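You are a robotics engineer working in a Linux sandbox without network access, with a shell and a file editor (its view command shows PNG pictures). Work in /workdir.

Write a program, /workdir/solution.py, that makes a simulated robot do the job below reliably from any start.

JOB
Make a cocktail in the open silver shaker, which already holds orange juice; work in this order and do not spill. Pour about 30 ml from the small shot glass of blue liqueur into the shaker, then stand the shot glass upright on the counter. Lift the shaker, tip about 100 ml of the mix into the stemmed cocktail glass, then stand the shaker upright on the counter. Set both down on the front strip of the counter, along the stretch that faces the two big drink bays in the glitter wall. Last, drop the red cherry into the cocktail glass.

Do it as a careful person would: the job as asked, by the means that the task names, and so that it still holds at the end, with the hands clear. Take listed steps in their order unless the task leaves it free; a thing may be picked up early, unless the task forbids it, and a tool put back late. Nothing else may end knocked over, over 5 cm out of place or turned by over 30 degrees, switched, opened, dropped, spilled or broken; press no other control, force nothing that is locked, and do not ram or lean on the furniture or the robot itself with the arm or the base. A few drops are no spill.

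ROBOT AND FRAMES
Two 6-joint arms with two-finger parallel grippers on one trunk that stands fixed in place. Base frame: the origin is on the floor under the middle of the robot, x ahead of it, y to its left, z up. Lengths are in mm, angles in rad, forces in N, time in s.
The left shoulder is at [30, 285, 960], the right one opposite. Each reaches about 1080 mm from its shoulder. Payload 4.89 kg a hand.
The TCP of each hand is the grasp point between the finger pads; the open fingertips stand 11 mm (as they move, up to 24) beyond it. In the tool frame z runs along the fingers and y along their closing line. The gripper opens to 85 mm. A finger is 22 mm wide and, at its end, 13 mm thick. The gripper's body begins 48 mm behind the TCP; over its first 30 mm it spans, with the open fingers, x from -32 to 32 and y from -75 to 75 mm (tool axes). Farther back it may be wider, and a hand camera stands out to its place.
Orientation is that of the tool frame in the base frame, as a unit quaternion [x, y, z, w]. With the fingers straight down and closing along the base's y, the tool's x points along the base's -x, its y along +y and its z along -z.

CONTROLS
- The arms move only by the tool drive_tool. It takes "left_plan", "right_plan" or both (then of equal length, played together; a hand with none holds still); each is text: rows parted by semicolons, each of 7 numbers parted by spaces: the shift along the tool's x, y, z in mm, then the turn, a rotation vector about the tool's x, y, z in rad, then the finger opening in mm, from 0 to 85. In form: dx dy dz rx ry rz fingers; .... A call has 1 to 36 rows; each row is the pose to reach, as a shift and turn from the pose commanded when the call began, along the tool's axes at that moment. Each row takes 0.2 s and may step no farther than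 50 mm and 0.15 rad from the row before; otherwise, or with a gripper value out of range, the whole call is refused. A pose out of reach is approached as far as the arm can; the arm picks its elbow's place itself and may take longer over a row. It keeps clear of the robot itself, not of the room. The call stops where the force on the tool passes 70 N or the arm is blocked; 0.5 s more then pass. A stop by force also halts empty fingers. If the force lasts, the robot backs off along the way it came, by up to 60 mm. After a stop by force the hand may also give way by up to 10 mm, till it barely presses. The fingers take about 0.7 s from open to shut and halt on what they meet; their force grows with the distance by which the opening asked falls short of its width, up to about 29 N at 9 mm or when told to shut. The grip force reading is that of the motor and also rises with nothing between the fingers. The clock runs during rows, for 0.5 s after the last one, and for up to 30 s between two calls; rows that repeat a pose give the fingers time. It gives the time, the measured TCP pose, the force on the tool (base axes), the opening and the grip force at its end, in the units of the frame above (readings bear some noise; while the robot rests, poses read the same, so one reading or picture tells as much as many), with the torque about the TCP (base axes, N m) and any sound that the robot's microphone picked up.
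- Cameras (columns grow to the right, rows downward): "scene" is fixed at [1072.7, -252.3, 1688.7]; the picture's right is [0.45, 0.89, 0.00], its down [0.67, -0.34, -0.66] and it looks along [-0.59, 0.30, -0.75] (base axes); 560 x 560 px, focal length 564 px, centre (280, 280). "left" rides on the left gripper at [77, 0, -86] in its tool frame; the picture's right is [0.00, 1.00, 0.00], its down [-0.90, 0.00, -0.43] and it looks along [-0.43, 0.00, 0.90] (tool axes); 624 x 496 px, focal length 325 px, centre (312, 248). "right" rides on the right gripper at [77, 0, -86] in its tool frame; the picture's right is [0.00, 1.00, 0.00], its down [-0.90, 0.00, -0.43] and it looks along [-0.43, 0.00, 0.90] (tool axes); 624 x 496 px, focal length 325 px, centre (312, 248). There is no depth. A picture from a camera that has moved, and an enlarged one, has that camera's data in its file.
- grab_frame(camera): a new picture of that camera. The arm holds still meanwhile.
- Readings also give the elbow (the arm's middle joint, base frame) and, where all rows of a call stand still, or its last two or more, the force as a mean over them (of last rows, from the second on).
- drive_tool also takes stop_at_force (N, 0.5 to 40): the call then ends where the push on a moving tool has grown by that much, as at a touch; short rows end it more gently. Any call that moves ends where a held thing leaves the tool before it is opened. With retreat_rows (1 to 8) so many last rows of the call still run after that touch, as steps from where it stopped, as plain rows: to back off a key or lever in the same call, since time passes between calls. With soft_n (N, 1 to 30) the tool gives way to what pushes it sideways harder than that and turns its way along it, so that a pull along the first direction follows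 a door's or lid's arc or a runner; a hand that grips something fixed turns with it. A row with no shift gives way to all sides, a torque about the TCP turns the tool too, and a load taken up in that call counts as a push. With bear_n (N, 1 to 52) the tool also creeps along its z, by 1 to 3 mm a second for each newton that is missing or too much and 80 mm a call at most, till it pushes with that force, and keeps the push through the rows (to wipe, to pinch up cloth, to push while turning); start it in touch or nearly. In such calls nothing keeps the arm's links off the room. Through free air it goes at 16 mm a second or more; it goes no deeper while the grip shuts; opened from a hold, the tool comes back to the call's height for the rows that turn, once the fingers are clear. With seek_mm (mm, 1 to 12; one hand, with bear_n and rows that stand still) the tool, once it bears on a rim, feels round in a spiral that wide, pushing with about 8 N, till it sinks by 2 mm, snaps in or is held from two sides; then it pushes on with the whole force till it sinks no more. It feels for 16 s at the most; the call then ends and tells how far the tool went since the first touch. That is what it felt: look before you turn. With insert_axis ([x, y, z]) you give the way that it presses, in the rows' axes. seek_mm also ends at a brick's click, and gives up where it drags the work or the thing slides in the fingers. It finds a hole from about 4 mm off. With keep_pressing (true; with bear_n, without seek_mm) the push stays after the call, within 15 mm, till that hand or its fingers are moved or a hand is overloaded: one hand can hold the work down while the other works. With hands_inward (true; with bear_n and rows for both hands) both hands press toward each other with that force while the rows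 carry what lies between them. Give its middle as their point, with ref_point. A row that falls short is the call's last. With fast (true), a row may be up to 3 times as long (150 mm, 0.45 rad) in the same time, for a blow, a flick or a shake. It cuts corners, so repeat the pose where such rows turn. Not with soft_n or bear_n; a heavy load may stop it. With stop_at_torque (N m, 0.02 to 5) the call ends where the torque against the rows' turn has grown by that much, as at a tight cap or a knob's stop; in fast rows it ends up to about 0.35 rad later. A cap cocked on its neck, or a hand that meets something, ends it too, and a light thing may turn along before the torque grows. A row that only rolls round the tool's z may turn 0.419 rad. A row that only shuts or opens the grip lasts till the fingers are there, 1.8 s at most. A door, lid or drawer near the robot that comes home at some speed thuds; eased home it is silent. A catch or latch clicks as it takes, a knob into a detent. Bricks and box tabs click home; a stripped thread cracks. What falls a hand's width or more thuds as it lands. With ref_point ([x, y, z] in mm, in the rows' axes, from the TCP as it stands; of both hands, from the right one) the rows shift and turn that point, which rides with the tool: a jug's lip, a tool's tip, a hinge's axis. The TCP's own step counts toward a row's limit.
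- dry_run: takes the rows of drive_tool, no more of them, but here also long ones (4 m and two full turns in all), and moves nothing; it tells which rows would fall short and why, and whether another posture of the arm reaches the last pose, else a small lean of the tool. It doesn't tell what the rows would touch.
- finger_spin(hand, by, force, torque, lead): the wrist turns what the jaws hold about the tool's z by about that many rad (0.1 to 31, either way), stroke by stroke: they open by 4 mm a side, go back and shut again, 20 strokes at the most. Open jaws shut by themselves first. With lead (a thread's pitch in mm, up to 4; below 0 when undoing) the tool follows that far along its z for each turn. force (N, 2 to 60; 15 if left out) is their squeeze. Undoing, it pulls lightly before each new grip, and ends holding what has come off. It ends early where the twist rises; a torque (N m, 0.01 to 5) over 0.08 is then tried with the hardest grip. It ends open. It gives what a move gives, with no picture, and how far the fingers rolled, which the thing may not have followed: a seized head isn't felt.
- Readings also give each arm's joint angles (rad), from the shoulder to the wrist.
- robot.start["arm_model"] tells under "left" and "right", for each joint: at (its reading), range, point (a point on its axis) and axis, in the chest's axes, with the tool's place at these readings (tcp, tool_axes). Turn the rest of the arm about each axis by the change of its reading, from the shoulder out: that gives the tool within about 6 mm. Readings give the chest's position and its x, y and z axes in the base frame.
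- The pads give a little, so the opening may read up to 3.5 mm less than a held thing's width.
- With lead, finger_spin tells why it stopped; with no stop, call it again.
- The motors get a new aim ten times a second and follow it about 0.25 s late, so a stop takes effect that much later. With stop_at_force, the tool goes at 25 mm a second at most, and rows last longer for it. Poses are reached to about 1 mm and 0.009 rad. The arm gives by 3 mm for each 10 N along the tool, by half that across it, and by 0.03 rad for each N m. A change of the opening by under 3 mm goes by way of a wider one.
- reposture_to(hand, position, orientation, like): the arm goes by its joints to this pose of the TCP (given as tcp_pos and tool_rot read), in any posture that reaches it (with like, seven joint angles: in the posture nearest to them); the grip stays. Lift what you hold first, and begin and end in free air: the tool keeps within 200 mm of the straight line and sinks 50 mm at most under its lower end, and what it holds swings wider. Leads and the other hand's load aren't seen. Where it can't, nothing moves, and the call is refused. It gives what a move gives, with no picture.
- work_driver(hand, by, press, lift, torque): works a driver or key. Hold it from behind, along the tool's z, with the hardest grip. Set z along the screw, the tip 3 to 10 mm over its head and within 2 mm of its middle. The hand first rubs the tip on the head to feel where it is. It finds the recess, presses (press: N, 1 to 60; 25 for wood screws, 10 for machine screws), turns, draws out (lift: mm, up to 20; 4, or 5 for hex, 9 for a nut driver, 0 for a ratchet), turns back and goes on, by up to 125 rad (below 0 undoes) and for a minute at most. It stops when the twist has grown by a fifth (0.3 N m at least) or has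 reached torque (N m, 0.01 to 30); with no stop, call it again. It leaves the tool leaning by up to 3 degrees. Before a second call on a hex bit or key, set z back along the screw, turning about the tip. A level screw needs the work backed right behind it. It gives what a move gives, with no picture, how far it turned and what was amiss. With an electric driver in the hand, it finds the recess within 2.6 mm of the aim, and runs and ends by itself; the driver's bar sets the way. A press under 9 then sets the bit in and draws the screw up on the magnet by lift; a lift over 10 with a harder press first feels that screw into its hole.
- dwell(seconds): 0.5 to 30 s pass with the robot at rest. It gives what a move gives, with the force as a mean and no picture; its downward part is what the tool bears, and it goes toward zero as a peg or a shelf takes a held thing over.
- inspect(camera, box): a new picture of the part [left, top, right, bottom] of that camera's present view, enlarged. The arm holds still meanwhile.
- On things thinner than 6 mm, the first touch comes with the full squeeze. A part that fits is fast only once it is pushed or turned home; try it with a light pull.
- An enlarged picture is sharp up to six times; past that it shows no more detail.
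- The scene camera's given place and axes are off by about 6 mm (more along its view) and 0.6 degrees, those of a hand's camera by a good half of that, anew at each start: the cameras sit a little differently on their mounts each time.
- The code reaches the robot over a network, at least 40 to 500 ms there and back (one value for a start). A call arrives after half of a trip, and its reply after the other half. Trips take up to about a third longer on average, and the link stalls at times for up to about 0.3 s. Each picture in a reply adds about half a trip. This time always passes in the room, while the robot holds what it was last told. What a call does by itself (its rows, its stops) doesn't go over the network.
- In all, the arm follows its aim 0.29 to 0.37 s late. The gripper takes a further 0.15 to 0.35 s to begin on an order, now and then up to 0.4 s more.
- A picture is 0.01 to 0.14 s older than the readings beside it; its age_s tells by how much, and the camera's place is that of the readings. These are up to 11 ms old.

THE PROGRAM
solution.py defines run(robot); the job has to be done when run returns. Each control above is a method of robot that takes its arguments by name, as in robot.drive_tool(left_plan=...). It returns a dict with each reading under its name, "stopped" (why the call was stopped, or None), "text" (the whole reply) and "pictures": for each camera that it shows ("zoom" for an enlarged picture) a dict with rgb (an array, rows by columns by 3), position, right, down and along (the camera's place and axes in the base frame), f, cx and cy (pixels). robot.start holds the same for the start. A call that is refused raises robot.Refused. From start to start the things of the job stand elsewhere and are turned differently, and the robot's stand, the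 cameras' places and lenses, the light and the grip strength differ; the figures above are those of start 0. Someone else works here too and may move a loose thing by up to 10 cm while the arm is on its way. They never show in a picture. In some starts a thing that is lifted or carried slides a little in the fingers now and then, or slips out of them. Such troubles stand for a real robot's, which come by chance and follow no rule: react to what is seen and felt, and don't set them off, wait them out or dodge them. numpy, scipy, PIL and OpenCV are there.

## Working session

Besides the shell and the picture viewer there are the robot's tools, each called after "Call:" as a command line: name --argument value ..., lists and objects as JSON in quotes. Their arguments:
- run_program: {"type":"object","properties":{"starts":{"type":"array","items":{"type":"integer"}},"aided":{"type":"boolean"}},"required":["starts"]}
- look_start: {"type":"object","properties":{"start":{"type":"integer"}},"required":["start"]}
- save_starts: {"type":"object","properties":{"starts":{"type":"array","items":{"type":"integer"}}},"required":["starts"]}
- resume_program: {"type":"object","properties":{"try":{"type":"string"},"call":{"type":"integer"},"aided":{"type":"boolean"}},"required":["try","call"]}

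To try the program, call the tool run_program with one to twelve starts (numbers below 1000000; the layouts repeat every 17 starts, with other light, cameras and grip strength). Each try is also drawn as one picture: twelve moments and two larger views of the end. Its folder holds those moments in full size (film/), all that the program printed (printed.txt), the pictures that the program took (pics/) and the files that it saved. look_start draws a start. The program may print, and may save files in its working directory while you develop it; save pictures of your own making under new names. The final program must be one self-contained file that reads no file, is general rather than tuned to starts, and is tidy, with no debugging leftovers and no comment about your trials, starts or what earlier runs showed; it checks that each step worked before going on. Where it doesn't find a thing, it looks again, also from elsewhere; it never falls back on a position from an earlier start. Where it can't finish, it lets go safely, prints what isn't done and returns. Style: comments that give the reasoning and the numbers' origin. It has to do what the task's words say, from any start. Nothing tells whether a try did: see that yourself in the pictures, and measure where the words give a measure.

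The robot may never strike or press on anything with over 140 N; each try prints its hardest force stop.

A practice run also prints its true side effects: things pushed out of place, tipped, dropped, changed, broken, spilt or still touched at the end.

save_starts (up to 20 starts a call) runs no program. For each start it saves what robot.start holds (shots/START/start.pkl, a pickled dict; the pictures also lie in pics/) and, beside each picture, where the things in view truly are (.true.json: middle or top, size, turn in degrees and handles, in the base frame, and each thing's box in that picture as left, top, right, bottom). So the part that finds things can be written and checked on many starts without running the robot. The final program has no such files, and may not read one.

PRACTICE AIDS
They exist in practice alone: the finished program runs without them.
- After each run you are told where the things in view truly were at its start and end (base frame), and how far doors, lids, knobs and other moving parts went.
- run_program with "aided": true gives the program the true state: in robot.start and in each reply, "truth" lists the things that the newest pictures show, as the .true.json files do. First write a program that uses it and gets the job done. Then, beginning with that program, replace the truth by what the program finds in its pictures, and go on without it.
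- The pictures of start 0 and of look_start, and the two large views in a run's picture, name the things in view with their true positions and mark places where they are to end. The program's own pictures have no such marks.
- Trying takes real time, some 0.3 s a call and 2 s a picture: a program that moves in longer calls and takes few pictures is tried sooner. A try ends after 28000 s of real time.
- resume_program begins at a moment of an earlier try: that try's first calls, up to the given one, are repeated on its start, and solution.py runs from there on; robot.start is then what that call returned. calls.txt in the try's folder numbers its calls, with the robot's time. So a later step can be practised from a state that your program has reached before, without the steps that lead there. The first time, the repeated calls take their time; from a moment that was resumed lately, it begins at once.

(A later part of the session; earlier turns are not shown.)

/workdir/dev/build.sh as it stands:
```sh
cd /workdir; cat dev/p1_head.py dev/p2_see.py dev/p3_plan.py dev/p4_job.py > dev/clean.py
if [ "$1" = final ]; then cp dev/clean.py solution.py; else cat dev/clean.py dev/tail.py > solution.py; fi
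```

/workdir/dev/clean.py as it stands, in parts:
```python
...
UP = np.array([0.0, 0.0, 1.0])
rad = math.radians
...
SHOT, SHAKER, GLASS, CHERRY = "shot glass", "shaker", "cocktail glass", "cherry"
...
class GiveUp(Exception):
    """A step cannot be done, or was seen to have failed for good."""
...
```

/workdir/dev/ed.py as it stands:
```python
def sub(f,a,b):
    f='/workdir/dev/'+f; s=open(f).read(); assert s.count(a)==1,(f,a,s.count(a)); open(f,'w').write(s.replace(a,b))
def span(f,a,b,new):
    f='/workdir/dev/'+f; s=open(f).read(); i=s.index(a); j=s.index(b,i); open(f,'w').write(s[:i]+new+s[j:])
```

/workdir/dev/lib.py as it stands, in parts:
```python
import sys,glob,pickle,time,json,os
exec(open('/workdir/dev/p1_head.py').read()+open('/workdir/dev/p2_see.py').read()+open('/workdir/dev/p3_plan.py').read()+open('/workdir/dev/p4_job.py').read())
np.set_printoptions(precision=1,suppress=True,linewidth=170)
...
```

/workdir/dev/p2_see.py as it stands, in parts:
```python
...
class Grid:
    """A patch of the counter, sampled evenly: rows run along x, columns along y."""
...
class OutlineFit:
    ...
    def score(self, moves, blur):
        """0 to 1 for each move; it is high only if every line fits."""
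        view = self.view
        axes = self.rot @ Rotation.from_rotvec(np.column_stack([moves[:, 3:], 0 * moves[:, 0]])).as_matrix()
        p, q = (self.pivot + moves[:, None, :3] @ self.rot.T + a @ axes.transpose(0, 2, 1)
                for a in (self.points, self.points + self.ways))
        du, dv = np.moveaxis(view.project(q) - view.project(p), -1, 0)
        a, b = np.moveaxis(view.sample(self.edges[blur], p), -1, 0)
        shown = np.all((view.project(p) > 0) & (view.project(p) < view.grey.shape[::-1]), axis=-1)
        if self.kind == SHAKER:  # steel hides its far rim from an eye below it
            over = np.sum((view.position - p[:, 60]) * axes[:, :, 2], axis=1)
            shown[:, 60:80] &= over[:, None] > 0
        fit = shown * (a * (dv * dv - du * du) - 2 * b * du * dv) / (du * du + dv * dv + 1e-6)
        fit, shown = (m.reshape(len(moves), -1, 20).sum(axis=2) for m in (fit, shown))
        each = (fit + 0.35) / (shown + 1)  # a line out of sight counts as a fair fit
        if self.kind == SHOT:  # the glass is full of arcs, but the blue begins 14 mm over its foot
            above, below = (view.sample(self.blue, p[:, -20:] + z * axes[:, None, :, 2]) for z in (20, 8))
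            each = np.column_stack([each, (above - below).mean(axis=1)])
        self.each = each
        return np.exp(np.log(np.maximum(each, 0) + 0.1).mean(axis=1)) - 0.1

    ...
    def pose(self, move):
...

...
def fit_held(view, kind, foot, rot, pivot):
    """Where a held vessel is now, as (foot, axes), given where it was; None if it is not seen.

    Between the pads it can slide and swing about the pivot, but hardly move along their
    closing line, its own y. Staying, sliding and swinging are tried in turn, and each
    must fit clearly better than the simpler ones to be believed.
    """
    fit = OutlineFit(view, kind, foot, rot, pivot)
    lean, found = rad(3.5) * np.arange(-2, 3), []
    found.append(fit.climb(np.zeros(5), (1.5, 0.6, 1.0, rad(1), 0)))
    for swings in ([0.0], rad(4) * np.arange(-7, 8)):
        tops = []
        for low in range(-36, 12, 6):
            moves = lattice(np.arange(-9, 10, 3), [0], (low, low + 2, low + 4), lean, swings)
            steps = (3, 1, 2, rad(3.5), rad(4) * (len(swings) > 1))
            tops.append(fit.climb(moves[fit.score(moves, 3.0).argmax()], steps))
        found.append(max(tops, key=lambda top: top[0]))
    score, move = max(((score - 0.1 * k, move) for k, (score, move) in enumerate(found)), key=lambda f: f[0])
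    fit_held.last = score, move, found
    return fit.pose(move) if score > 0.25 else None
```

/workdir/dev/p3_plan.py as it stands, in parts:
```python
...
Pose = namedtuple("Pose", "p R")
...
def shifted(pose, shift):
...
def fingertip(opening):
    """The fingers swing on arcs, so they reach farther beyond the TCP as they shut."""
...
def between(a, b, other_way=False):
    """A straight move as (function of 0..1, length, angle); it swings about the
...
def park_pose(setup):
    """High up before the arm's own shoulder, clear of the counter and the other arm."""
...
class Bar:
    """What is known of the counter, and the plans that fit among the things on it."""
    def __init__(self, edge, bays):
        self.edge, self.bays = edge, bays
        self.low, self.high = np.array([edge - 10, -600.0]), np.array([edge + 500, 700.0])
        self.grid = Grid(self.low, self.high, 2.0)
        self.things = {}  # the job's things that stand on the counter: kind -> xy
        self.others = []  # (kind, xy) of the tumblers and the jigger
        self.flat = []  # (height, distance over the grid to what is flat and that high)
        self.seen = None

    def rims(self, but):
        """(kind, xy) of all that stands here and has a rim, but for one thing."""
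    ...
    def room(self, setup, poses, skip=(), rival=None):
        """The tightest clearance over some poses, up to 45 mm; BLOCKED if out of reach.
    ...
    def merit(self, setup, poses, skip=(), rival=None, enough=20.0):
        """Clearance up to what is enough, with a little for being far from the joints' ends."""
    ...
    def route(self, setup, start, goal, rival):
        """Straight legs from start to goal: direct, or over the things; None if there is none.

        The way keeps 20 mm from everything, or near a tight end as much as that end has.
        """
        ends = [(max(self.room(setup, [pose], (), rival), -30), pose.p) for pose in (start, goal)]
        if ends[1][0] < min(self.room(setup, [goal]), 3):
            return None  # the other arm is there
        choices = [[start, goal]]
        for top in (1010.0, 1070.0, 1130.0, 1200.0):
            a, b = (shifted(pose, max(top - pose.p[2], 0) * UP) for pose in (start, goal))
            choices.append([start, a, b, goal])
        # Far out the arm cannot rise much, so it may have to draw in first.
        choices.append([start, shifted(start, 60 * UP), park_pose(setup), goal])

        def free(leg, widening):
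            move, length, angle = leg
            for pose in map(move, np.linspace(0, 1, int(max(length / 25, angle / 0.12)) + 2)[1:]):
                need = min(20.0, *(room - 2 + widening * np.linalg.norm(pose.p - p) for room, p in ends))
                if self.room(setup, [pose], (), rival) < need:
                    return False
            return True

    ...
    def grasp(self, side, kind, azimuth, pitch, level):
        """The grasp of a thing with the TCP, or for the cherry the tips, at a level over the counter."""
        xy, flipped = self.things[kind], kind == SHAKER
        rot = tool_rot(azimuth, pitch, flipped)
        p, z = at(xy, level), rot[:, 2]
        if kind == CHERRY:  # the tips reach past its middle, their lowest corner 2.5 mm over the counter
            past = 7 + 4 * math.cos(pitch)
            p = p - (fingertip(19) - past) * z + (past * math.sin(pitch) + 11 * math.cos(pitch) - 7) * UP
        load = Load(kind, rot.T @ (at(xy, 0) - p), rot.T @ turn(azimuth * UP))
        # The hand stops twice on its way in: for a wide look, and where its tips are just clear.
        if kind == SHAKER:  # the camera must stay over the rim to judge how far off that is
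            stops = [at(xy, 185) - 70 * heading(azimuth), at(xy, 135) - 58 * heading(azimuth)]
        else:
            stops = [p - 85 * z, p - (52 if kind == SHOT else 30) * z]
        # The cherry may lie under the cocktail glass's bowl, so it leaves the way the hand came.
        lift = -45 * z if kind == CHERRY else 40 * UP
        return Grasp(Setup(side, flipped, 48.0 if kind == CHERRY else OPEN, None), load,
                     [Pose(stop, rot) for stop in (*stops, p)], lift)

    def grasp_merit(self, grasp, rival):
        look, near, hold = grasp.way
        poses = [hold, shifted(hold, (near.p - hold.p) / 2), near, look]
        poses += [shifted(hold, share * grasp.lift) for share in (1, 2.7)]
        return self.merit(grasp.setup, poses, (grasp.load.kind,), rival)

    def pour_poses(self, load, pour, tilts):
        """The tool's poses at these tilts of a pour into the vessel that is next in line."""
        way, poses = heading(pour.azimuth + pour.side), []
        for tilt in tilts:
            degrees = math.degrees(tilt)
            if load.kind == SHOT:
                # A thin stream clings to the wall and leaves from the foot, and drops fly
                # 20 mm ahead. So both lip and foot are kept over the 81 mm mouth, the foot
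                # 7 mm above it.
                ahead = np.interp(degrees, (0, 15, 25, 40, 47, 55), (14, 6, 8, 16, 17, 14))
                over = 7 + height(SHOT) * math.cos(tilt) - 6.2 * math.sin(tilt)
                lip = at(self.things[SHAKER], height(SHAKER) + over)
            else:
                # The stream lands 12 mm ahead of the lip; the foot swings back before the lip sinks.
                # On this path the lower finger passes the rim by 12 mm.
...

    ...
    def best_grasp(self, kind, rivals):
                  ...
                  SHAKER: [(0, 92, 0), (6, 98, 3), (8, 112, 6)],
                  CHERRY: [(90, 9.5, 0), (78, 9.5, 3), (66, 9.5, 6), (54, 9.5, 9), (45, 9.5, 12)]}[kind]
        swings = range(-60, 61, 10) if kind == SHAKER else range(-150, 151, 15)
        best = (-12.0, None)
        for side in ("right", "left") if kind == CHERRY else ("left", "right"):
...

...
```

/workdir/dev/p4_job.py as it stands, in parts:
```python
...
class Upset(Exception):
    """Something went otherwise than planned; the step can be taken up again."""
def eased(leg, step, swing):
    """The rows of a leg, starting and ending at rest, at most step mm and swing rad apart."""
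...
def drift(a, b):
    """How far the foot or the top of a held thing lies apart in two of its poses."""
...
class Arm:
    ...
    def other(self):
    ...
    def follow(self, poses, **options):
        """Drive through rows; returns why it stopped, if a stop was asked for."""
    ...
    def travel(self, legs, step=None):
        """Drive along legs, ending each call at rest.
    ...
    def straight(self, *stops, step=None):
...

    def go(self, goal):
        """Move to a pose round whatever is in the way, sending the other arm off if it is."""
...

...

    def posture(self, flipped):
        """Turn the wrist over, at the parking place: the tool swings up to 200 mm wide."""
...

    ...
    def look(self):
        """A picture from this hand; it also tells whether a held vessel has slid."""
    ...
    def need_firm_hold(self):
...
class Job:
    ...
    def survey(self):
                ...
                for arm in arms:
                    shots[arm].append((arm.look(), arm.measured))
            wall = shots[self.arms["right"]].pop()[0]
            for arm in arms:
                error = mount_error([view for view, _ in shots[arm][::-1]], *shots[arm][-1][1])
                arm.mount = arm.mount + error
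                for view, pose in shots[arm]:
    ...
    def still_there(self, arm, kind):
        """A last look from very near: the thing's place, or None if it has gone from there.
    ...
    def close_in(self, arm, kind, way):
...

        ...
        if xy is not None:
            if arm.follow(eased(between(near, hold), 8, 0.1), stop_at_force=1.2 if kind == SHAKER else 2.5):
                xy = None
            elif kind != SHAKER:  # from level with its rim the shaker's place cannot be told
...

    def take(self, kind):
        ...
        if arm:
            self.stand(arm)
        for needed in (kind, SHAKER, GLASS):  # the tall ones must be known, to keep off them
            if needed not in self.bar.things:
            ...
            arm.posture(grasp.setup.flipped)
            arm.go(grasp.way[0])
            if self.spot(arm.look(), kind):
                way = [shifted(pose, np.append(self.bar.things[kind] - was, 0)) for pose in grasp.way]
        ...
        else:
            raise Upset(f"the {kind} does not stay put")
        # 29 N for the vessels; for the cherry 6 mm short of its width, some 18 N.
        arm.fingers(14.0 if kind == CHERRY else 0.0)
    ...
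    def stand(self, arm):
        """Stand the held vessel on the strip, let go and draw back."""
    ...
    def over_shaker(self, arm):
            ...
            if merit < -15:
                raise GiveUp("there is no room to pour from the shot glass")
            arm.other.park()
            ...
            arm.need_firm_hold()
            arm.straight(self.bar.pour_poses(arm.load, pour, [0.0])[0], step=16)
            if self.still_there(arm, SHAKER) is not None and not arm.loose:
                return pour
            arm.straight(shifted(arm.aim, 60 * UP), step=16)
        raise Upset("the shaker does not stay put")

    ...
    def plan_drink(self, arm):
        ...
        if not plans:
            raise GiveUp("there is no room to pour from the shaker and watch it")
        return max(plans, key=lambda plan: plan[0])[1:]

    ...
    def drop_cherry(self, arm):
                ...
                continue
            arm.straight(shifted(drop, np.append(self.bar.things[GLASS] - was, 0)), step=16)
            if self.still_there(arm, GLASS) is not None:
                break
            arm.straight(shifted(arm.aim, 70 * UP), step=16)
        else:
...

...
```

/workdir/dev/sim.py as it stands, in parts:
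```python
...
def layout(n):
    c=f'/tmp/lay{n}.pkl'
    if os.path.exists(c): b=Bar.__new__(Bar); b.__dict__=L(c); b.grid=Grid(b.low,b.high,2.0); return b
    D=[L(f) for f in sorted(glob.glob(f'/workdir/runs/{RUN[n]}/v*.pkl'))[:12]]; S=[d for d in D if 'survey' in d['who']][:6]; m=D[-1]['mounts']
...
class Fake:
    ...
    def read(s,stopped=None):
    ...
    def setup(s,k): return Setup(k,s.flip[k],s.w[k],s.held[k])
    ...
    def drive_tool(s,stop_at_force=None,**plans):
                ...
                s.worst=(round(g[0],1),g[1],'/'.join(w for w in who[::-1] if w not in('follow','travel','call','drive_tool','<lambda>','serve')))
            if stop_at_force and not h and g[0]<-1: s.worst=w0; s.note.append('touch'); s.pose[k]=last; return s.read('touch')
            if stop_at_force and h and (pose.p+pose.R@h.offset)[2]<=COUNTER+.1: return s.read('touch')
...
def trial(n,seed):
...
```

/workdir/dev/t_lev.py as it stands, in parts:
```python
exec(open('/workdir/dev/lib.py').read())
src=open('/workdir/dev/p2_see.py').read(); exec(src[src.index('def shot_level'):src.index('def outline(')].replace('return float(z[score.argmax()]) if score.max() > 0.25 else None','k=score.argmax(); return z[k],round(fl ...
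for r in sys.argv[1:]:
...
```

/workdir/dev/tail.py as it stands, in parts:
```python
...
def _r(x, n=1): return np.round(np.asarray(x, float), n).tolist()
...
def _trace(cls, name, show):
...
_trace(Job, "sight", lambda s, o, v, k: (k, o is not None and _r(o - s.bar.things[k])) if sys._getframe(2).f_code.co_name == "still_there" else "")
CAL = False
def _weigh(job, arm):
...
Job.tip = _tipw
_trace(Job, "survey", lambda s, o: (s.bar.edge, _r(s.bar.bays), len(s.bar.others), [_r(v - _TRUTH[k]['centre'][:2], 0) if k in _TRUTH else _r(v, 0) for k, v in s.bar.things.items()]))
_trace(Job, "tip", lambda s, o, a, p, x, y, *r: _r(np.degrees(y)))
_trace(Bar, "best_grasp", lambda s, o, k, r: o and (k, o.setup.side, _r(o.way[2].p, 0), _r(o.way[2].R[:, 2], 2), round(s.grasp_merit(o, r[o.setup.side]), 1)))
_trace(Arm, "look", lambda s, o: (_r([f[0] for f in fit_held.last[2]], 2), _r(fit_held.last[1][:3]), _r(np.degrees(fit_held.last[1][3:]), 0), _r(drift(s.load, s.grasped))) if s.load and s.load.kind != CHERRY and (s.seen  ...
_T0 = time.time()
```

```bash
cd /workdir && cat > dev/t_y.py <<'E'
import sys; a=sys.argv[1:]
src=open('/workdir/dev/sim.py').read().split("if __name__")[0]; exec(src)
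old=Bar.route; seen=[0]
def route(s,setup,start,goal,rival):
    r=old(s,setup,start,goal,rival)
    if r is None and seen[0]<3:
        seen[0]+=1
        print('NOROUTE',setup.side,setup.flipped,setup.opening,setup.load and setup.load.kind,start.p,start.R[:,2],start.R[:,0],'->',goal.p,goal.R[:,2],goal.R[:,0],'room',[round(s.room(setup,[p],(),rival),1) for p in(start,goal)],[round(s.room(setup,[p]),1) for p in(start,goal)],{k[:5]:v for k,v in s.things.items()},file=sys.stderr)
        for up in (30,60,120,200): print('   up',up,[round(s.room(setup,[shifted(p,up*UP)],(),rival),1) for p in(start,goal)],file=sys.stderr)
    return r
Bar.route=route
og=Bar.best_grasp
def bg(s,k,r):
    g=og(s,k,r); print('grasp',k,g and (g.setup.side,g.way[2].p,g.way[2].R[:,2],g.way[2].R[:,1],round(s.grasp_merit(g,r[g.setup.side]),1)),file=sys.stderr) if k==CHERRY and seen[0]<3 else 0; return g
Bar.best_grasp=bg
print(trial(int(a[0]),int(a[1]))[1][:200])
E
python3 dev/t_y.py 13 3 2>&1 | head -20; python3 dev/t_y.py 9 7 2>&1 | head -20;  python3 dev/t_y.py 0 8 2>&1 | uniq | head -4; python3 dev/t_y.py 7 7 2>&1 | uniq | head -4
```

```text
grasp cherry ('left', array([717.1, -77.6, 848. ]), array([-0.4, -0.4, -0.8]), array([ 0.7, -0.7,  0. ]), np.float64(13.8))
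NOROUTE left False 48.0 None [ 450.  430. 1210.] [ 0.  0. -1.] [-1.  0. -0.] -> [751.4 -41.3 916.8] [-0.4 -0.4 -0.8] [ 0.6  0.6 -0.6] room [45.0, 31.7] [45.0, 31.7] {'cockt': array([ 640. , -109.8]), 'shot ': array([668.1, 349.9]), 'shake': array([788. , 174.4]), 'cherr': array([711.4, -83.7])}
   up 30 [np.float64(22.0), 45.0]
   up 60 [np.float64(-8.0), 45.0]
   up 120 [np.float64(-68.0), -1000.0]
   up 200 [np.float64(-148.0), -1000.0]
grasp cherry ('left', array([717.1, -77.6, 848. ]), array([-0.4, -0.4, -0.8]), array([ 0.7, -0.7,  0. ]), np.float64(13.8))
NOROUTE left False 48.0 None [ 450.  430. 1210.] [ 0.  0. -1.] [-1.  0. -0.] -> [751.4 -41.3 916.8] [-0.4 -0.4 -0.8] [ 0.6  0.6 -0.6] room [45.0, 31.7] [45.0, 31.7] {'cockt': array([ 640. , -109.8]), 'shot ': array([668.1, 349.9]), 'shake': array([788. , 174.4]), 'cherr': array([711.4, -83.7])}
   up 30 [np.float64(22.0), 45.0]
   up 60 [np.float64(-8.0), 45.0]
   up 120 [np.float64(-68.0), -1000.0]
   up 200 [np.float64(-148.0), -1000.0]
grasp cherry ('left', array([717.1, -77.6, 848. ]), array([-0.4, -0.4, -0.8]), array([ 0.7, -0.7,  0. ]), np.float64(13.8))
NOROUTE left False 48.0 None [ 450.  430. 1210.] [ 0.  0. -1.] [-1.  0. -0.] -> [751.4 -41.3 916.8] [-0.4 -0.4 -0.8] [ 0.6  0.6 -0.6] room [45.0, 31.7] [45.0, 31.7] {'cockt': array([ 640. , -109.8]), 'shot ': array([668.1, 349.9]), 'shake': array([788. , 174.4]), 'cherr': array([711.4, -83.7])}
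   up 30 [np.float64(22.0), 45.0]
   up 60 [np.float64(-8.0), 45.0]
   up 120 [np.float64(-68.0), -1000.0]
   up 200 [np.float64(-148.0), -1000.0]
L13 s3 BAD d170 ['cock->[640, -110]'] (4.2, 'things', 'take/close_in') calls 49 cpu 4 ['Not done, because it went wrong five times: dropping in the cherry.', 'Trying again: no free way for the left ar
NOROUTE left False 85.0 None [ 702.3 -235.5 1115.6] [ 0.4 -0.6 -0.7] [-0.4  0.6 -0.7] -> [ 615.7 -195.1 1115.6] [ 0.4 -0.6 -0.7] [-0.4  0.6 -0.7] room [15.5, -38.5] [45.0, 45.0] {'cockt': array([ 693.2, -310.5]), 'cherr': array([823.5, -84.2]), 'shot ': array([712.7, 249.4])}
   up 30 [38.5, -14.8]
   up 60 [45.0, 11.2]
   up 120 [45.0, 45.0]
   up 200 [np.float64(25.8), np.float64(25.8)]
NOROUTE right True 73.81695600909471 shaker [715.    8.8 952. ] [ 0.9  0.4 -0. ] [0. 0. 1.] -> [ 600. -344. 1122.] [1. 0. 0.] [0. 0. 1.] room [15.5, 8.0] [45.0, 45.0] {'cockt': array([ 693.2, -310.5]), 'cherr': array([823.5, -84.2]), 'shot ': array([712.7, 249.4])}
   up 30 [-4.6, 3.6]
   up 60 [-21.1, 5.8]
   up 120 [-66.3, 20.3]
   up 200 [-67.9, 39.4]
NOROUTE left False 85.0 None [ 702.3 -235.5 1115.6] [ 0.4 -0.6 -0.7] [-0.4  0.6 -0.7] -> [ 615.7 -195.1 1115.6] [ 0.4 -0.6 -0.7] [-0.4  0.6 -0.7] room [15.5, -38.5] [45.0, 45.0] {'cockt': array([ 693.2, -310.5]), 'cherr': array([823.5, -84.2]), 'shot ': array([712.7, 249.4])}
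   up 30 [38.5, -14.8]
   up 60 [45.0, 11.2]
   up 120 [45.0, 45.0]
   up 200 [np.float64(25.8), np.float64(25.8)]
L9 s7 BAD d310 ['cock->[693, -310]'] (4.4, 'things', 'take/close_in') calls 32 cpu 3 ['Not done, because it went wrong five times: pouring the drink and standing the shaker; dropping in the cherry.', 
grasp cherry ('right', array([ 743.1, -191.2,  847.8]), array([ 0.2,  0.1, -1. ]), array([-0.6,  0.8,  0. ]), 17.2)
grasp cherry ('right', array([ 802.3, -145.1,  846. ]), array([ 0.,  0., -1.]), array([-0.2,  1. ,  0. ]), -4.0)
grasp cherry ('right', array([ 803.2, -146.4,  846. ]), array([ 0.,  0., -1.]), array([-0.2,  1. ,  0. ]), -5.5)
grasp cherry ('right', array([ 802.9, -145.2,  846. ]), array([ 0.,  0., -1.]), array([-0.2,  1. ,  0. ]), -4.5)
grasp cherry ('right', array([ 836.2, -248.1,  846. ]), array([ 0., -0., -1.]), array([ 0.5,  0.9, -0. ]), -2.6)
grasp cherry ('right', array([ 836.9, -247.3,  846. ]), array([ 0., -0., -1.]), array([0.2, 1. , 0. ]), -2.7)
grasp cherry ('right', array([ 836.4, -248.9,  846. ]), array([ 0., -0., -1.]), array([0.2, 1. , 0. ]), -3.0)
grasp cherry ('right', array([ 836.1, -248.7,  846. ]), array([ 0., -0., -1.]), array([0.5, 0.9, 0. ]), -3.0)
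```

```bash
cd /workdir && python3 - <<'E'
exec(open('dev/ed.py').read())
span('p4_job.py','    def go(self, goal):','    def posture(self, flipped):','''    def feel(self, goal, force=2.5):
        """Move straight to a pose, slowly; False if the hand touched something on the way."""
        return not self.follow(eased(between(self.aim, goal), 8, 0.1), stop_at_force=force)

    def way_to(self, goal):
        return self.job.bar.route(self.setup, self.aim, goal, self.other.balls)

    def go(self, goal):
        """Move to a pose round whatever is in the way, sending the other arm off if it is."""
        legs = self.way_to(goal)
        if legs is None and not self.other.parked:
            self.other.park()
            legs = self.way_to(goal)
        if legs is None:
            raise Upset(f"no free way for the {self.side} arm")
        self.travel(legs)

    @property
    def parked(self):
        return np.linalg.norm(self.aim.p - park_pose(self.setup).p) < 20

    def park(self):
        """Go to the parking place; the other arm may have to go to its own first."""
        for arm in (self, self.other, self):
            if not self.parked and not arm.parked:
                arm.travel(arm.way_to(park_pose(arm.setup)) or [])
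        if not self.parked:
            raise Upset(f"no free way back for the {self.side} arm")

''')
sub('p4_job.py','''            if arm.follow(eased(between(near, hold), 8, 0.1), stop_at_force=1.2 if kind == SHAKER else 2.5):
                xy = None''','''            if not arm.feel(hold, 1.2 if kind == SHAKER else 2.5):
                self.bar.failed.append(hold)
                xy = None''')
sub('p4_job.py','''            arm.go(grasp.way[0])
''','''            if arm.way_to(grasp.way[0]) is None:
                self.bar.failed.append(grasp.way[2])
                continue
            arm.go(grasp.way[0])
''')
sub('p4_job.py','raise Upset(f"the {kind} does not stay put")\n        # 29 N','raise Upset(f"the fingers did not get round the {kind}")\n        # 29 N')
sub('p4_job.py','''            arm.straight(self.bar.pour_poses(arm.load, pour, [0.0])[0], step=16)
            if self.still_there(arm, SHAKER) is not None and not arm.loose:
                return pour
            arm.straight(shifted(arm.aim, 60 * UP), step=16)''','''            low = self.bar.pour_poses(arm.load, pour, [0.0])[0]
            if arm.feel(low) and self.still_there(arm, SHAKER) is not None and not arm.loose:
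                return pour
            arm.straight(shifted(low, 60 * UP), step=16)''')
sub('p4_job.py','''            arm.straight(shifted(drop, np.append(self.bar.things[GLASS] - was, 0)), step=16)
            if self.still_there(arm, GLASS) is not None:
                break
            arm.straight(shifted(arm.aim, 70 * UP), step=16)''','''            drop = shifted(drop, np.append(self.bar.things[GLASS] - was, 0))
            if arm.feel(drop) and self.still_there(arm, GLASS) is not None:
                break
            arm.straight(shifted(drop, 70 * UP), step=16)''')
sub('p4_job.py','''                arm.look()
                arm.need_firm_hold()
                return pour
''','''                arm.look()
                arm.need_firm_hold()
                if not arm.parked:
                    return pour
''')
sub('p3_plan.py','''        self.seen = None

    def rims''','''        self.seen = None  # which places of the grid some picture has shown
        self.failed = []  # holds that the hand could not get to

    def rims''')
sub('p3_plan.py','''        return self.merit(grasp.setup, poses, (grasp.load.kind,), rival)
''','''        alike = sum(length < 15 and angle < rad(25) for _, length, angle in (between(hold, f) for f in self.failed))
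        return self.merit(grasp.setup, poses, (grasp.load.kind,), rival) - 10 * alike
''')
sub('p2_see.py','        self.each = each\n','')
sub('p2_see.py','    fit_held.last = score, move, found\n','')
s=open('dev/tail.py').read(); i=s.index('CAL = False'); j=s.index('_trace(Job, "survey"'); s=s[:i]+s[j:]
i=s.index('_trace(Arm, "look"'); j=s.index('_T0 =')
s=s[:i]+'_trace(Arm, "look", lambda s, o: (s.seen is not None, _r(drift(s.load, s.grasped))) if s.load and s.load.kind != CHERRY and (s.seen is None or s.seen is s.load) else "")\n'+s[j:]
open('dev/tail.py','w').write(s)
sub('sim.py','b.grid=Grid(b.low,b.high,2.0); return b','b.grid=Grid(b.low,b.high,2.0); b.failed=[]; return b')
sub('sim.py',"if stop_at_force and not h and g[0]<-1:","if stop_at_force and g[0]<-1 and sys._getframe(3).f_code.co_name=='feel':")
E
for a in "13 3" "13 7" "9 7" "0 8" "7 7" "12 7" "16 3"; do python3 dev/t_y.py $a 2>/dev/null; done
```

```text
L13 s3 BAD d170 ['cock->[640, -110]'] (4.2, 'things', 'take/close_in/feel') calls 54 cpu 3 ['Not done, because it went wrong five times: dropping in the cherry.', 'The right hand could not be cleared:
L13 s7 BAD d170 ['cock->[641, -93]'] (3.1, 'things', 'garnish/take/close_in/feel') calls 59 cpu 3 ['Not done, because it went wrong five times: dropping in the cherry.', 'Trying again: no free way for
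L9 s7 ok d310 ['cock->[693, -310]'] (4.4, 'things', 'take/close_in/feel') calls 56 cpu 3 []
L0 s8 BAD d90 ['cher->[803, -146]', 'touch'] (1.8, 'things', 'garnish/take/close_in/feel') calls 50 cpu 3 ['Not done, because no hand can get at the cherry: dropping in the cherry.']
L7 s7 BAD d170 ['cock->[690, -236]', 'touch', 'touch', 'touch'] (-2.7, 'things', 'garnish/take/close_in/straight') calls 68 cpu 4 ['Not done, because no hand can get at the cherry: dropping in the che
L12 s7 ok d150 ['cock->[801, -129]', 'touch'] (2.4, 'things', 'garnish/drop_cherry/feel') calls 55 cpu 2 []
L16 s3 ok d150 ['cock->[735, -118]', 'touch'] (2.4, 'things', 'garnish/drop_cherry/feel') calls 56 cpu 2 []
```

```bash
cd /workdir && python3 dev/t_y.py 13 3 2>&1 | grep -v '  up' | cut -c1-330 | tail -5; cat > dev/t_z.py <<'E'
exec(open('/workdir/dev/sim.py').read().split("if __name__")[0])
for n,ch,gl in ((0,(803,-146),None),(7,None,(690,-236))):
    b=layout(n)
    if ch: b.things[CHERRY]=np.array(ch,float)
    if gl: b.things[GLASS]=np.array(gl,float)
    c=b.things[CHERRY]; print(n,c,[(k[:4],(xy-c).round()) for k,xy in [*b.things.items(),*b.others] if np.linalg.norm(xy-c)<160])
    i,j=np.round((c-b.low)/2).astype(int); print([(t,d[i,j].round()) for t,d in b.flat])
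    for pitch in (90,78,66,54,45):
        print(pitch,[int(max(-99,b.grasp_merit(b.grasp('right',CHERRY,rad(a),rad(pitch),9.5),None))) for a in range(-180,180,15)])
E
python3 dev/t_z.py
```

```text
NOROUTE left False 48.0 None [ 450.  430. 1210.] [ 0.  0. -1.] [-1.  0. -0.] -> [751.4 -41.3 916.8] [-0.4 -0.4 -0.8] [ 0.6  0.6 -0.6] room [45.0, 31.7] [45.0, 31.7] {'cockt': array([ 640. , -109.8]), 'shot ': array([668.1, 349.9]), 'shake': array([788. , 174.4]), 'cherr': array([711.4, -83.7])}
grasp cherry ('right', array([717.5, -89.4, 848. ]), array([-0.4,  0.4, -0.8]), array([-0.7, -0.7, -0. ]), np.float64(3.9))
NOROUTE right False 20.5 cherry [ 737.  -107.1  884.4] [-0.4  0.4 -0.8] [ 0.6 -0.6 -0.6] -> [ 644.  -108.7 1047.9] [ 0.  0. -1.] [-1.  -0.3 -0. ] room [24.9, 45.0] [24.9, 45.0] {'cockt': array([ 640. , -109.8]), 'shot ': array([668.1, 349.9]), 'shake': array([788. , 174.4])}
NOROUTE right False 20.5 cherry [ 737.  -107.1  884.4] [-0.4  0.4 -0.8] [ 0.6 -0.6 -0.6] -> [ 644.  -108.7 1047.9] [ 0.  0. -1.] [-1.  -0.3 -0. ] room [24.9, 45.0] [24.9, 45.0] {'cockt': array([ 640. , -109.8]), 'shot ': array([668.1, 349.9]), 'shake': array([788. , 174.4])}
L13 s3 BAD d170 ['cock->[640, -110]'] (4.2, 'things', 'take/close_in/feel') calls 54 cpu 3 ['Not done, because it went wrong five times: dropping in the cherry.', 'The right hand could not be cleared:
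0 [ 803. -146.] [('cock', array([-87.,  76.])), ('cher', array([0., 0.])), ('tumb', array([65., 27.])), ('tumb', array([ 54., 147.])), ('tumb', array([ 53., -93.]))]
[(6, np.float64(92.0)), (16, np.float64(176.0)), (30, np.float64(181.0)), (45, np.float64(187.0))]
90 [-9, -99, -11, -9, -15, -17, -99, -99, -99, -99, -99, -15, -5, -7, -9, -9, -15, -17, -99, -99, -99, -99, -17, -16]
78 [-99, -99, -15, -20, -99, -99, -99, -99, -99, -99, -99, -15, -9, -15, -16, -10, -8, -10, -19, -99, -99, -99, -99, -99]
66 [-99, -99, -99, -99, -99, -99, -99, -99, -99, -99, -99, -99, -99, -99, -15, -10, -16, -6, -10, -99, -99, -99, -99, -99]
54 [-99, -99, -99, -99, -99, -99, -99, -99, -99, -99, -99, -99, -99, -99, -12, -10, -99, -16, -99, -99, -99, -99, -99, -99]
45 [-99, -99, -99, -99, -99, -99, -99, -99, -99, -99, -99, -99, -99, -99, 0, -9, -99, -99, -99, -99, -99, -99, -99, -99]
7 [ 836.2 -248.1] [('cock', array([-146.,   12.])), ('cher', array([0., 0.])), ('tumb', array([ 57., 102.])), ('tumb', array([ 67., -18.])), ('tumb', array([  54., -137.]))]
[(6, np.float64(215.0)), (16, np.float64(219.0)), (30, np.float64(223.0)), (45, np.float64(228.0))]
90 [-99, -13, -19, -99, -99, -99, -99, -99, -17, -9, -3, -3, -3, -9, -17, -99, -99, -99, -99, -99, -17, -9, -3, -4]
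78 [-99, -99, -99, -99, -99, -99, -99, -12, -6, -2, -3, -99, -99, -14, -6, -12, -99, -99, -99, -99, -99, -99, -17, -16]
66 [-99, -99, -99, -99, -99, -99, -17, -3, -8, -3, -6, -99, -99, -17, -1, -5, -17, -99, -99, -99, -99, -99, -99, -99]
54 [-99, -99, -99, -99, -99, -99, -19, -15, -13, -99, -99, -99, -99, -99, -99, -14, -9, -99, -99, -99, -99, -99, -99, -99]
45 [-99, -99, -99, -99, -99, -99, -99, -99, -99, -99, -99, -99, -99, -99, -99, -13, -6, -18, -99, -99, -99, -99, -99, -99]
```

```bash
cd /workdir && python3 - <<'E'
exec(open('dev/ed.py').read())
span('p3_plan.py','        choices = [[start, goal]]','        def free(leg','''        raised = [[shifted(pose, max(top - pose.p[2], 0) * UP) for pose in (start, goal)]
                  for top in (1010.0, 1070.0, 1130.0, 1200.0)]
        choices = [[start, goal]] + [[start, a, b, goal] for a, b in raised]
        # Far out the arm cannot rise much, so it may have to draw in or straighten the hand on the way up.
        choices.append([start, shifted(start, 60 * UP), park_pose(setup), goal])
        for a, b in raised[:2]:
            choices.append([start, shifted(start, 50 * UP), Pose(a.p, goal.R), b, goal])
            choices.append([start, a, Pose(b.p, start.R), shifted(goal, 50 * UP), goal])

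''')
sub('p3_plan.py','''            past = 7 + 4 * math.cos(pitch)
            p = p - (fingertip(19) - past) * z + (past * math.sin(pitch) + 11 * math.cos(pitch) - 7) * UP''','''            lean = abs(math.cos(pitch))
            past = 7 + 4 * lean
            p = p - (fingertip(19) - past) * z + (past * math.sin(pitch) + 11 * lean - 7) * UP''')
sub('p3_plan.py','''CHERRY: [(90, 9.5, 0), (78, 9.5, 3), (66, 9.5, 6), (54, 9.5, 9), (45, 9.5, 12)]}[kind]''','''CHERRY: [(90 + lean, 9.5, abs(lean) / 4) for lean in (0, -12, 12, -24, 24, -36, 36, -45)]}[kind]''')
E
sed -i 's/(90,78,66,54,45)/(102,114,126)/' dev/t_z.py; python3 dev/t_z.py; for a in "13 3" "13 7" "0 8" "7 7"; do python3 dev/t_y.py $a 2>/dev/null; done
```

```text
0 [ 803. -146.] [('cock', array([-87.,  76.])), ('cher', array([0., 0.])), ('tumb', array([65., 27.])), ('tumb', array([ 54., 147.])), ('tumb', array([ 53., -93.]))]
[(6, np.float64(92.0)), (16, np.float64(176.0)), (30, np.float64(181.0)), (45, np.float64(187.0))]
102 [-13, -99, -18, -10, -8, -10, -19, -99, -99, -99, -99, -99, -20, -15, -15, -20, -99, -99, -99, -99, -99, -99, -99, -20]
114 [-99, -99, -18, -10, -16, -6, -10, -99, -99, -99, -99, -99, -99, -99, -99, -99, -99, -99, -99, -99, -99, -99, -99, -99]
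126 [-99, -99, -14, -10, -99, -16, -99, -99, -99, -99, -99, -99, -99, -99, -99, -99, -99, -99, -99, -99, -99, -99, -99, -99]
7 [ 836.2 -248.1] [('cock', array([-146.,   12.])), ('cher', array([0., 0.])), ('tumb', array([ 57., 102.])), ('tumb', array([ 67., -18.])), ('tumb', array([  54., -137.]))]
[(6, np.float64(215.0)), (16, np.float64(219.0)), (30, np.float64(223.0)), (45, np.float64(228.0))]
102 [-99, -6, -7, -12, -99, -99, -99, -99, -99, -99, -17, -16, -19, -99, -99, -99, -99, -99, -99, -12, -6, -2, 0, -6]
114 [-99, -99, -2, -5, -17, -99, -99, -99, -99, -99, -99, -99, -99, -99, -99, -99, -99, -99, -17, -3, -8, -3, -11, -99]
126 [-99, -99, -99, -14, -9, -99, -99, -99, -99, -99, -99, -99, -99, -99, -99, -99, -99, -99, -19, -15, -13, -99, -99, -99]
L13 s3 ok d170 ['cock->[640, -110]'] (4.2, 'things', 'take/close_in/feel') calls 60 cpu 2 ['Trying again: the pour had to be broken off.']
L13 s7 ok d170 ['cock->[641, -93]'] (4.4, 'things', 'take/close_in/feel') calls 59 cpu 2 ['Trying again: the pour had to be broken off.']
L0 s8 BAD d90 ['cher->[803, -146]', 'touch'] (1.8, 'things', 'garnish/take/close_in/feel') calls 50 cpu 2 ['Not done, because no hand can get at the cherry: dropping in the cherry.']
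L7 s7 BAD d170 ['cock->[690, -236]', 'touch', 'touch', 'touch'] (-2.9, 'things', 'garnish/take/go') calls 84 cpu 5 ['Trying again: the fingers did not get round the cherry.', 'Trying again: the pour h
```

```bash
cd /workdir && python3 - <<'E'
exec(open('dev/ed.py').read())
sub('p3_plan.py','''            lean = abs(math.cos(pitch))
            past = 7 + 4 * lean
            p = p - (fingertip(19) - past) * z + (past * math.sin(pitch) + 11 * lean - 7) * UP''','''            past = 7 + 4 * math.cos(pitch)
            p = p - (fingertip(19) - past) * z + (past * math.sin(pitch) + 11 * math.cos(pitch) - 7) * UP''')
sub('p3_plan.py','''CHERRY: [(90 + lean, 9.5, abs(lean) / 4) for lean in (0, -12, 12, -24, 24, -36, 36, -45)]}[kind]''','''CHERRY: [(90 - lean, 9.5, lean / 4) for lean in (0, 12, 24, 36, 45)]}[kind]''')
span('p3_plan.py','        alike = sum(','    def pour_poses','''        merit = self.merit(grasp.setup, poses, (grasp.load.kind,), rival)
        alike = sum(length < 15 and angle < rad(25) for _, length, angle in (between(hold, f) for f in self.failed))
        # The hand's boxes are some mm too big, so an overlap may be tried, but it weighs threefold.
        return merit + 2 * min(merit, 0) - 10 * alike

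''')
sub('p3_plan.py','best = (-12.0, None)','best = (-35.0, None)')
E
for a in "13 3" "0 8" "7 7"; do python3 dev/t_y.py $a 2>/dev/null; done; OMP_NUM_THREADS=1 python3 dev/sim.py "[]" "[0,9,10,12,13,14,16,20,24]"
```

```text
L13 s3 ok d170 ['cock->[640, -110]'] (4.2, 'things', 'take/close_in/feel') calls 60 cpu 2 ['Trying again: the pour had to be broken off.']
L0 s8 BAD d90 ['cher->[803, -146]', 'touch', 'touch', 'touch'] (-5.3, 'things', 'garnish/take/close_in/straight') calls 61 cpu 3 ['Not done, because no hand can get at the cherry: dropping in the cher
L7 s7 BAD d170 ['cock->[690, -236]', 'touch', 'touch'] (-2.7, 'things', 'garnish/take/close_in/straight') calls 65 cpu 2 ['Trying again: the pour had to be broken off.']
L14 s10 BAD d150 ['shak->[872, -41]'] (12.3, 'things', 'pour_shot/over_shaker/feel') calls 15 cpu 1 ['Not done, because there is no room to pour from the shot glass: pouring the liqueur and standing the shot glass; pouring the drink and standing the shaker; dropping in the cherry.']
L3 s14 BAD d250 ['shak->[948, 155]'] (12.6, 'things', '<module>/Pool/__init__/_repopulate_pool/_repopulate_pool_static/start/_Popen/__init__/_launch/_bootstrap/run/worker/starmapstar/trial/run/wind_up/stand/lower/fingers') calls 13 cpu 1 ['Not done, because there is no room to pour from the shot glass: pouring the liqueur and st
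L6 s14 BAD d250 ['shak->[645, 168]', 'touch'] (-6.4, 'things', 'take/close_in/straight') calls 57 cpu 2 []
150 of 153
```

```bash
cd /workdir && python3 - <<'E'
exec(open('dev/ed.py').read())
sub('p4_job.py','''                raise GiveUp("there is no room to pour from the shot glass")''','''                self.stand(arm)
                raise Upset("this grasp leaves no room to pour from the shot glass")''')
sub('p4_job.py','''            raise GiveUp("there is no room to pour from the shaker and watch it")''','''            self.stand(arm)
            raise Upset("this grasp leaves no room to pour from the shaker and watch it")''')
E
for a in "14 10" "3 14" "5 7"; do python3 dev/t_y.py $a 2>/dev/null; done; sh dev/build.sh
```

```text
L14 s10 ok d150 ['shak->[872, -41]'] (3.9, 'things', 'take/close_in/feel') calls 66 cpu 3 ['Trying again: this grasp leaves no room to pour from the shot glass.']
L3 s14 ok d250 ['shak->[948, 155]'] (1.0, 'things', 'pour_shot/tip') calls 63 cpu 3 ['Trying again: this grasp leaves no room to pour from the shot glass.']
L5 s7 BAD d150 ['cock->[715, -416]', 'SPILL'] (3.9, 'things', 'take/close_in/feel') calls 54 cpu 2 ['Not done, because it went wrong five times: pouring the drink and standing the shaker; dropping in 
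```

Call:
run_program --starts '[103,105,107,109,111,114,116,117]'

```text
start 103: the program ran to its end; ended at 252 s after 129 calls; force stops 0; side effects: none; picture: runs/016_start103/film.png
truly, at the start (base frame, mm): shot glass middle [663.0, 138.0, 850.0], turned 85.0 degrees; cocktail shaker middle [748.0, 130.0, 903.0], turned -173.0 degrees; bar counter front top [780.0, 300.0, 820.0], turned -90.0 degrees; cocktail glass middle [668.0, -259.0, 890.0], turned -45.0 degrees; cocktail cherry middle [634.0, -125.0, 829.0], turned -2.0 degrees
truly, at the end (base frame, mm): cocktail shaker middle [812.0, 24.0, 903.0], turned 170.0 degrees; cocktail glass middle [668.0, -259.0, 890.0], turned -45.0 degrees; soda button middle [715.0, -490.0, 861.0], slid to -0.0 (shut 0.0, open 4.0)
truly, parts that move: soda button slides from 0 (shut) to 4 (open) mm: -0 at the start, -0 to -0 on the way, -0 at the end; cola button slides from 0 (shut) to 4 (open) mm: -0 at the start, -0 to -0 on the way, -0 at the end; top tool unit drawer slides from 0 (shut) to 475 (open) mm: 0 at the start, 0 to 0 on the way, 0 at the end; second tool unit drawer slides from 0 (shut) to 475 (open) mm: 0 at the start, 0 to 0 on the way, 0 at the end; mixer main switch turns from 0 (shut) to 90 (open) degrees: 90 at the start, 90 to 90 on the way, 90 at the end
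Trying again: the shaker slid in the fingers.
Trying again: the shaker slid in the fingers.
Poured 31 ml of liqueur and 100 ml of the mix.

start 105: the program ran to its end; ended at 270 s after 126 calls; force stops 0; side effects: jigger tipped; jigger was pushed out of place; picture: runs/016_start105/film.png
truly, at the start (base frame, mm): shot glass middle [628.0, 301.0, 850.0], turned 71.0 degrees; cocktail shaker middle [902.0, 147.0, 903.0], turned 92.0 degrees; bar counter front top [780.0, 300.0, 820.0], turned -90.0 degrees; cocktail glass middle [698.0, -219.0, 890.0], turned -84.0 degrees; cocktail cherry middle [834.0, -210.0, 829.0], turned 137.0 degrees
truly, at the end (base frame, mm): shot glass middle [689.0, 52.0, 850.0], turned 124.0 degrees; cocktail shaker middle [786.0, 126.0, 903.0], turned 88.0 degrees; bar counter front top [780.0, 300.0, 820.0], turned -90.0 degrees; cocktail glass middle [698.0, -219.0, 890.0], turned -84.0 degrees; cocktail cherry middle [690.0, -215.0, 922.0], turned 106.0 degrees; soda button middle [715.0, -490.0, 861.0], slid to -0.0 (shut 0.0, open 4.0)
truly, parts that move: soda button slides from 0 (shut) to 4 (open) mm: -0 at the start, -0 to -0 on the way, -0 at the end; cola button slides from 0 (shut) to 4 (open) mm: -0 at the start, -0 to -0 on the way, -0 at the end; top tool unit drawer slides from 0 (shut) to 475 (open) mm: 0 at the start, 0 to 0 on the way, 0 at the end; second tool unit drawer slides from 0 (shut) to 475 (open) mm: 0 at the start, 0 to 0 on the way, 0 at the end
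Trying again: the shaker slid in the fingers.
Poured 31 ml of liqueur and 98 ml of the mix.

start 107: the program ran to its end; ended at 221 s after 101 calls; force stops 0; side effects: none; picture: runs/016_start107/film.png
truly, at the start (base frame, mm): shot glass middle [640.0, 118.0, 850.0], turned -176.0 degrees; cocktail shaker middle [712.0, -18.0, 903.0], turned 75.0 degrees; bar counter front top [780.0, 250.0, 820.0], turned -90.0 degrees; cocktail glass middle [641.0, -367.0, 890.0], turned 51.0 degrees; cocktail cherry middle [771.0, -285.0, 829.0], turned -31.0 degrees
truly, at the end (base frame, mm): shot glass middle [713.0, 226.0, 850.0], turned -107.0 degrees; cocktail shaker middle [684.0, -83.0, 903.0], turned 6.0 degrees; bar counter front top [780.0, 250.0, 820.0], turned -90.0 degrees; cocktail glass middle [641.0, -367.0, 890.0], turned 51.0 degrees; cocktail cherry middle [771.0, -285.0, 829.0], turned -31.0 degrees
truly, parts that move: soda button slides from 0 (shut) to 4 (open) mm: -0 at the start, -0 to -0 on the way, -0 at the end; top tool unit drawer slides from 0 (shut) to 475 (open) mm: 0 at the start, 0 to 0 on the way, 0 at the end; second tool unit drawer slides from 0 (shut) to 475 (open) mm: 0 at the start, 0 to 0 on the way, 0 at the end; mixer main switch turns from 0 (shut) to 90 (open) degrees: 90 at the start, 90 to 90 on the way, 90 at the end; cola button slides from 0 (shut) to 4 (open) mm: -0 at the start, -0 to -0 on the way, -0 at the end
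Trying again: the pour had to be broken off.
Trying again: the left arm fell short: None.
Trying again: the left arm fell short: None.
Trying again: the pour had to be broken off.
Trying again: the left arm fell short: None.
Not done, because it went wrong five times: pouring the drink and standing the shaker; dropping in the cherry.
Poured 27 ml of liqueur and 0 ml of the mix.

start 109: the program ran to its end; ended at 206 s after 104 calls; force stops 0; side effects: none; picture: runs/016_start109/film.png
truly, at the start (base frame, mm): shot glass middle [937.0, 146.0, 850.0], turned 178.0 degrees; cocktail shaker middle [650.0, -7.0, 903.0], turned -139.0 degrees; bar counter front top [780.0, 250.0, 820.0], turned -90.0 degrees; cocktail glass middle [634.0, -213.0, 890.0], turned 85.0 degrees; cocktail cherry middle [839.0, -246.0, 829.0], turned 85.0 degrees
truly, at the end (base frame, mm): shot glass middle [677.0, 225.0, 850.0], turned -159.0 degrees; cocktail shaker middle [793.0, 49.0, 903.0], turned -125.0 degrees; cocktail glass middle [634.0, -213.0, 890.0], turned 85.0 degrees; cocktail cherry middle [640.0, -223.0, 923.0], turned 109.0 degrees
truly, parts that move: soda button slides from 0 (shut) to 4 (open) mm: -0 at the start, -0 to -0 on the way, -0 at the end; top tool unit drawer slides from 0 (shut) to 475 (open) mm: 0 at the start, 0 to 0 on the way, 0 at the end; second tool unit drawer slides from 0 (shut) to 475 (open) mm: 0 at the start, 0 to 0 on the way, 0 at the end
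Poured 29 ml of liqueur and 102 ml of the mix.

start 111: the program ran to its end; ended at 264 s after 113 calls; force stops 0; side effects: none; picture: runs/016_start111/film.png
truly, at the start (base frame, mm): shot glass middle [618.0, 220.0, 850.0], turned 79.0 degrees; cocktail shaker middle [716.0, 10.0, 903.0], turned 160.0 degrees; bar counter front top [780.0, 250.0, 820.0], turned -90.0 degrees; cocktail glass middle [785.0, -350.0, 890.0], turned 95.0 degrees; cocktail cherry middle [824.0, -85.0, 829.0], turned -56.0 degrees
truly, at the end (base frame, mm): shot glass middle [716.0, 251.0, 850.0], turned 135.0 degrees; cocktail shaker middle [674.0, 100.0, 903.0], turned 160.0 degrees; bar counter front top [780.0, 250.0, 820.0], turned -90.0 degrees; cocktail glass middle [785.0, -350.0, 890.0], turned 95.0 degrees
truly, parts that move: soda button slides from 0 (shut) to 4 (open) mm: -0 at the start, -0 to -0 on the way, -0 at the end; top tool unit drawer slides from 0 (shut) to 475 (open) mm: 0 at the start, 0 to 0 on the way, 0 at the end; second tool unit drawer slides from 0 (shut) to 475 (open) mm: 0 at the start, 0 to 0 on the way, 0 at the end; cola button slides from 0 (shut) to 4 (open) mm: -0 at the start, -0 to -0 on the way, -0 at the end; mixer main switch turns from 0 (shut) to 90 (open) degrees: 90 at the start, 90 to 90 on the way, 90 at the end
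Poured 29 ml of liqueur and 98 ml of the mix.

start 114: the program ran to its end; ended at 220 s after 104 calls; force stops 0; side effects: none; picture: runs/016_start114/film.png
truly, at the start (base frame, mm): shot glass middle [793.0, 428.0, 850.0], turned 33.0 degrees; cocktail shaker middle [737.0, 94.0, 903.0], turned -132.0 degrees; bar counter front top [830.0, 350.0, 820.0], turned -90.0 degrees; cocktail glass middle [767.0, -95.0, 890.0], turned -113.0 degrees; cocktail cherry middle [781.0, -245.0, 829.0], turned -45.0 degrees
truly, at the end (base frame, mm): shot glass middle [720.0, 325.0, 850.0], turned 68.0 degrees; cocktail shaker middle [781.0, 150.0, 903.0], turned -144.0 degrees; bar counter front top [830.0, 350.0, 820.0], turned -90.0 degrees; cocktail glass middle [767.0, -95.0, 890.0], turned -113.0 degrees; cocktail cherry middle [776.0, -100.0, 923.0], turned -7.0 degrees
truly, parts that move: soda button slides from 0 (shut) to 4 (open) mm: -0 at the start, -0 to -0 on the way, -0 at the end; cola button slides from 0 (shut) to 4 (open) mm: -0 at the start, -0 to -0 on the way, -0 at the end; top tool unit drawer slides from 0 (shut) to 475 (open) mm: 0 at the start, 0 to 0 on the way, 0 at the end; second tool unit drawer slides from 0 (shut) to 475 (open) mm: 0 at the start, 0 to 0 on the way, 0 at the end
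Poured 31 ml of liqueur and 97 ml of the mix.

start 116: the program ran to its end; ended at 237 s after 104 calls; force stops 0; side effects: none; picture: runs/016_start116/film.png
truly, at the start (base frame, mm): shot glass middle [773.0, 295.0, 850.0], turned -13.0 degrees; cocktail shaker middle [830.0, 17.0, 903.0], turned -163.0 degrees; bar counter front top [830.0, 250.0, 820.0], turned -90.0 degrees; cocktail glass middle [760.0, -180.0, 890.0], turned -149.0 degrees; cocktail cherry middle [696.0, -294.0, 829.0], turned -176.0 degrees
truly, at the end (base frame, mm): shot glass middle [710.0, 219.0, 850.0], turned 24.0 degrees; cocktail shaker middle [877.0, 25.0, 903.0], turned -170.0 degrees; bar counter front top [830.0, 250.0, 820.0], turned -90.0 degrees; cocktail glass middle [760.0, -180.0, 890.0], turned -149.0 degrees
truly, parts that move: top tool unit drawer slides from 0 (shut) to 475 (open) mm: 0 at the start, 0 to 0 on the way, 0 at the end; second tool unit drawer slides from 0 (shut) to 475 (open) mm: 0 at the start, 0 to 0 on the way, 0 at the end; left stock cupboard door turns from 0 (shut) to 108 (open) degrees: 0 at the start, 0 to 0 on the way, 0 at the end
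Poured 39 ml of liqueur and 103 ml of the mix.

start 117: the program ran to its end; ended at 204 s after 104 calls; force stops 0; side effects: none; picture: runs/016_start117/film.png
truly, at the start (base frame, mm): shot glass middle [713.0, 245.0, 850.0], turned -96.0 degrees; cocktail shaker middle [749.0, 330.0, 903.0], turned 173.0 degrees; bar counter front top [780.0, 300.0, 820.0], turned -90.0 degrees; cocktail glass middle [632.0, -206.0, 890.0], turned -111.0 degrees; cocktail cherry middle [777.0, -413.0, 829.0], turned -65.0 degrees
truly, at the end (base frame, mm): shot glass middle [731.0, 101.0, 850.0], turned -84.0 degrees; cocktail shaker middle [692.0, -2.0, 903.0], turned 148.0 degrees; bar counter front top [780.0, 300.0, 820.0], turned -90.0 degrees; cocktail glass middle [632.0, -206.0, 890.0], turned -111.0 degrees; soda button middle [715.0, -490.0, 861.0], slid to -0.0 (shut 0.0, open 4.0)
truly, parts that move: soda button slides from 0 (shut) to 4 (open) mm: -0 at the start, -0 to -0 on the way, -0 at the end; cola button slides from 0 (shut) to 4 (open) mm: -0 at the start, -0 to -0 on the way, -0 at the end; top tool unit drawer slides from 0 (shut) to 475 (open) mm: 0 at the start, 0 to 0 on the way, 0 at the end; second tool unit drawer slides from 0 (shut) to 475 (open) mm: 0 at the start, 0 to 0 on the way, 0 at the end
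Poured 30 ml of liqueur and 102 ml of the mix.
```

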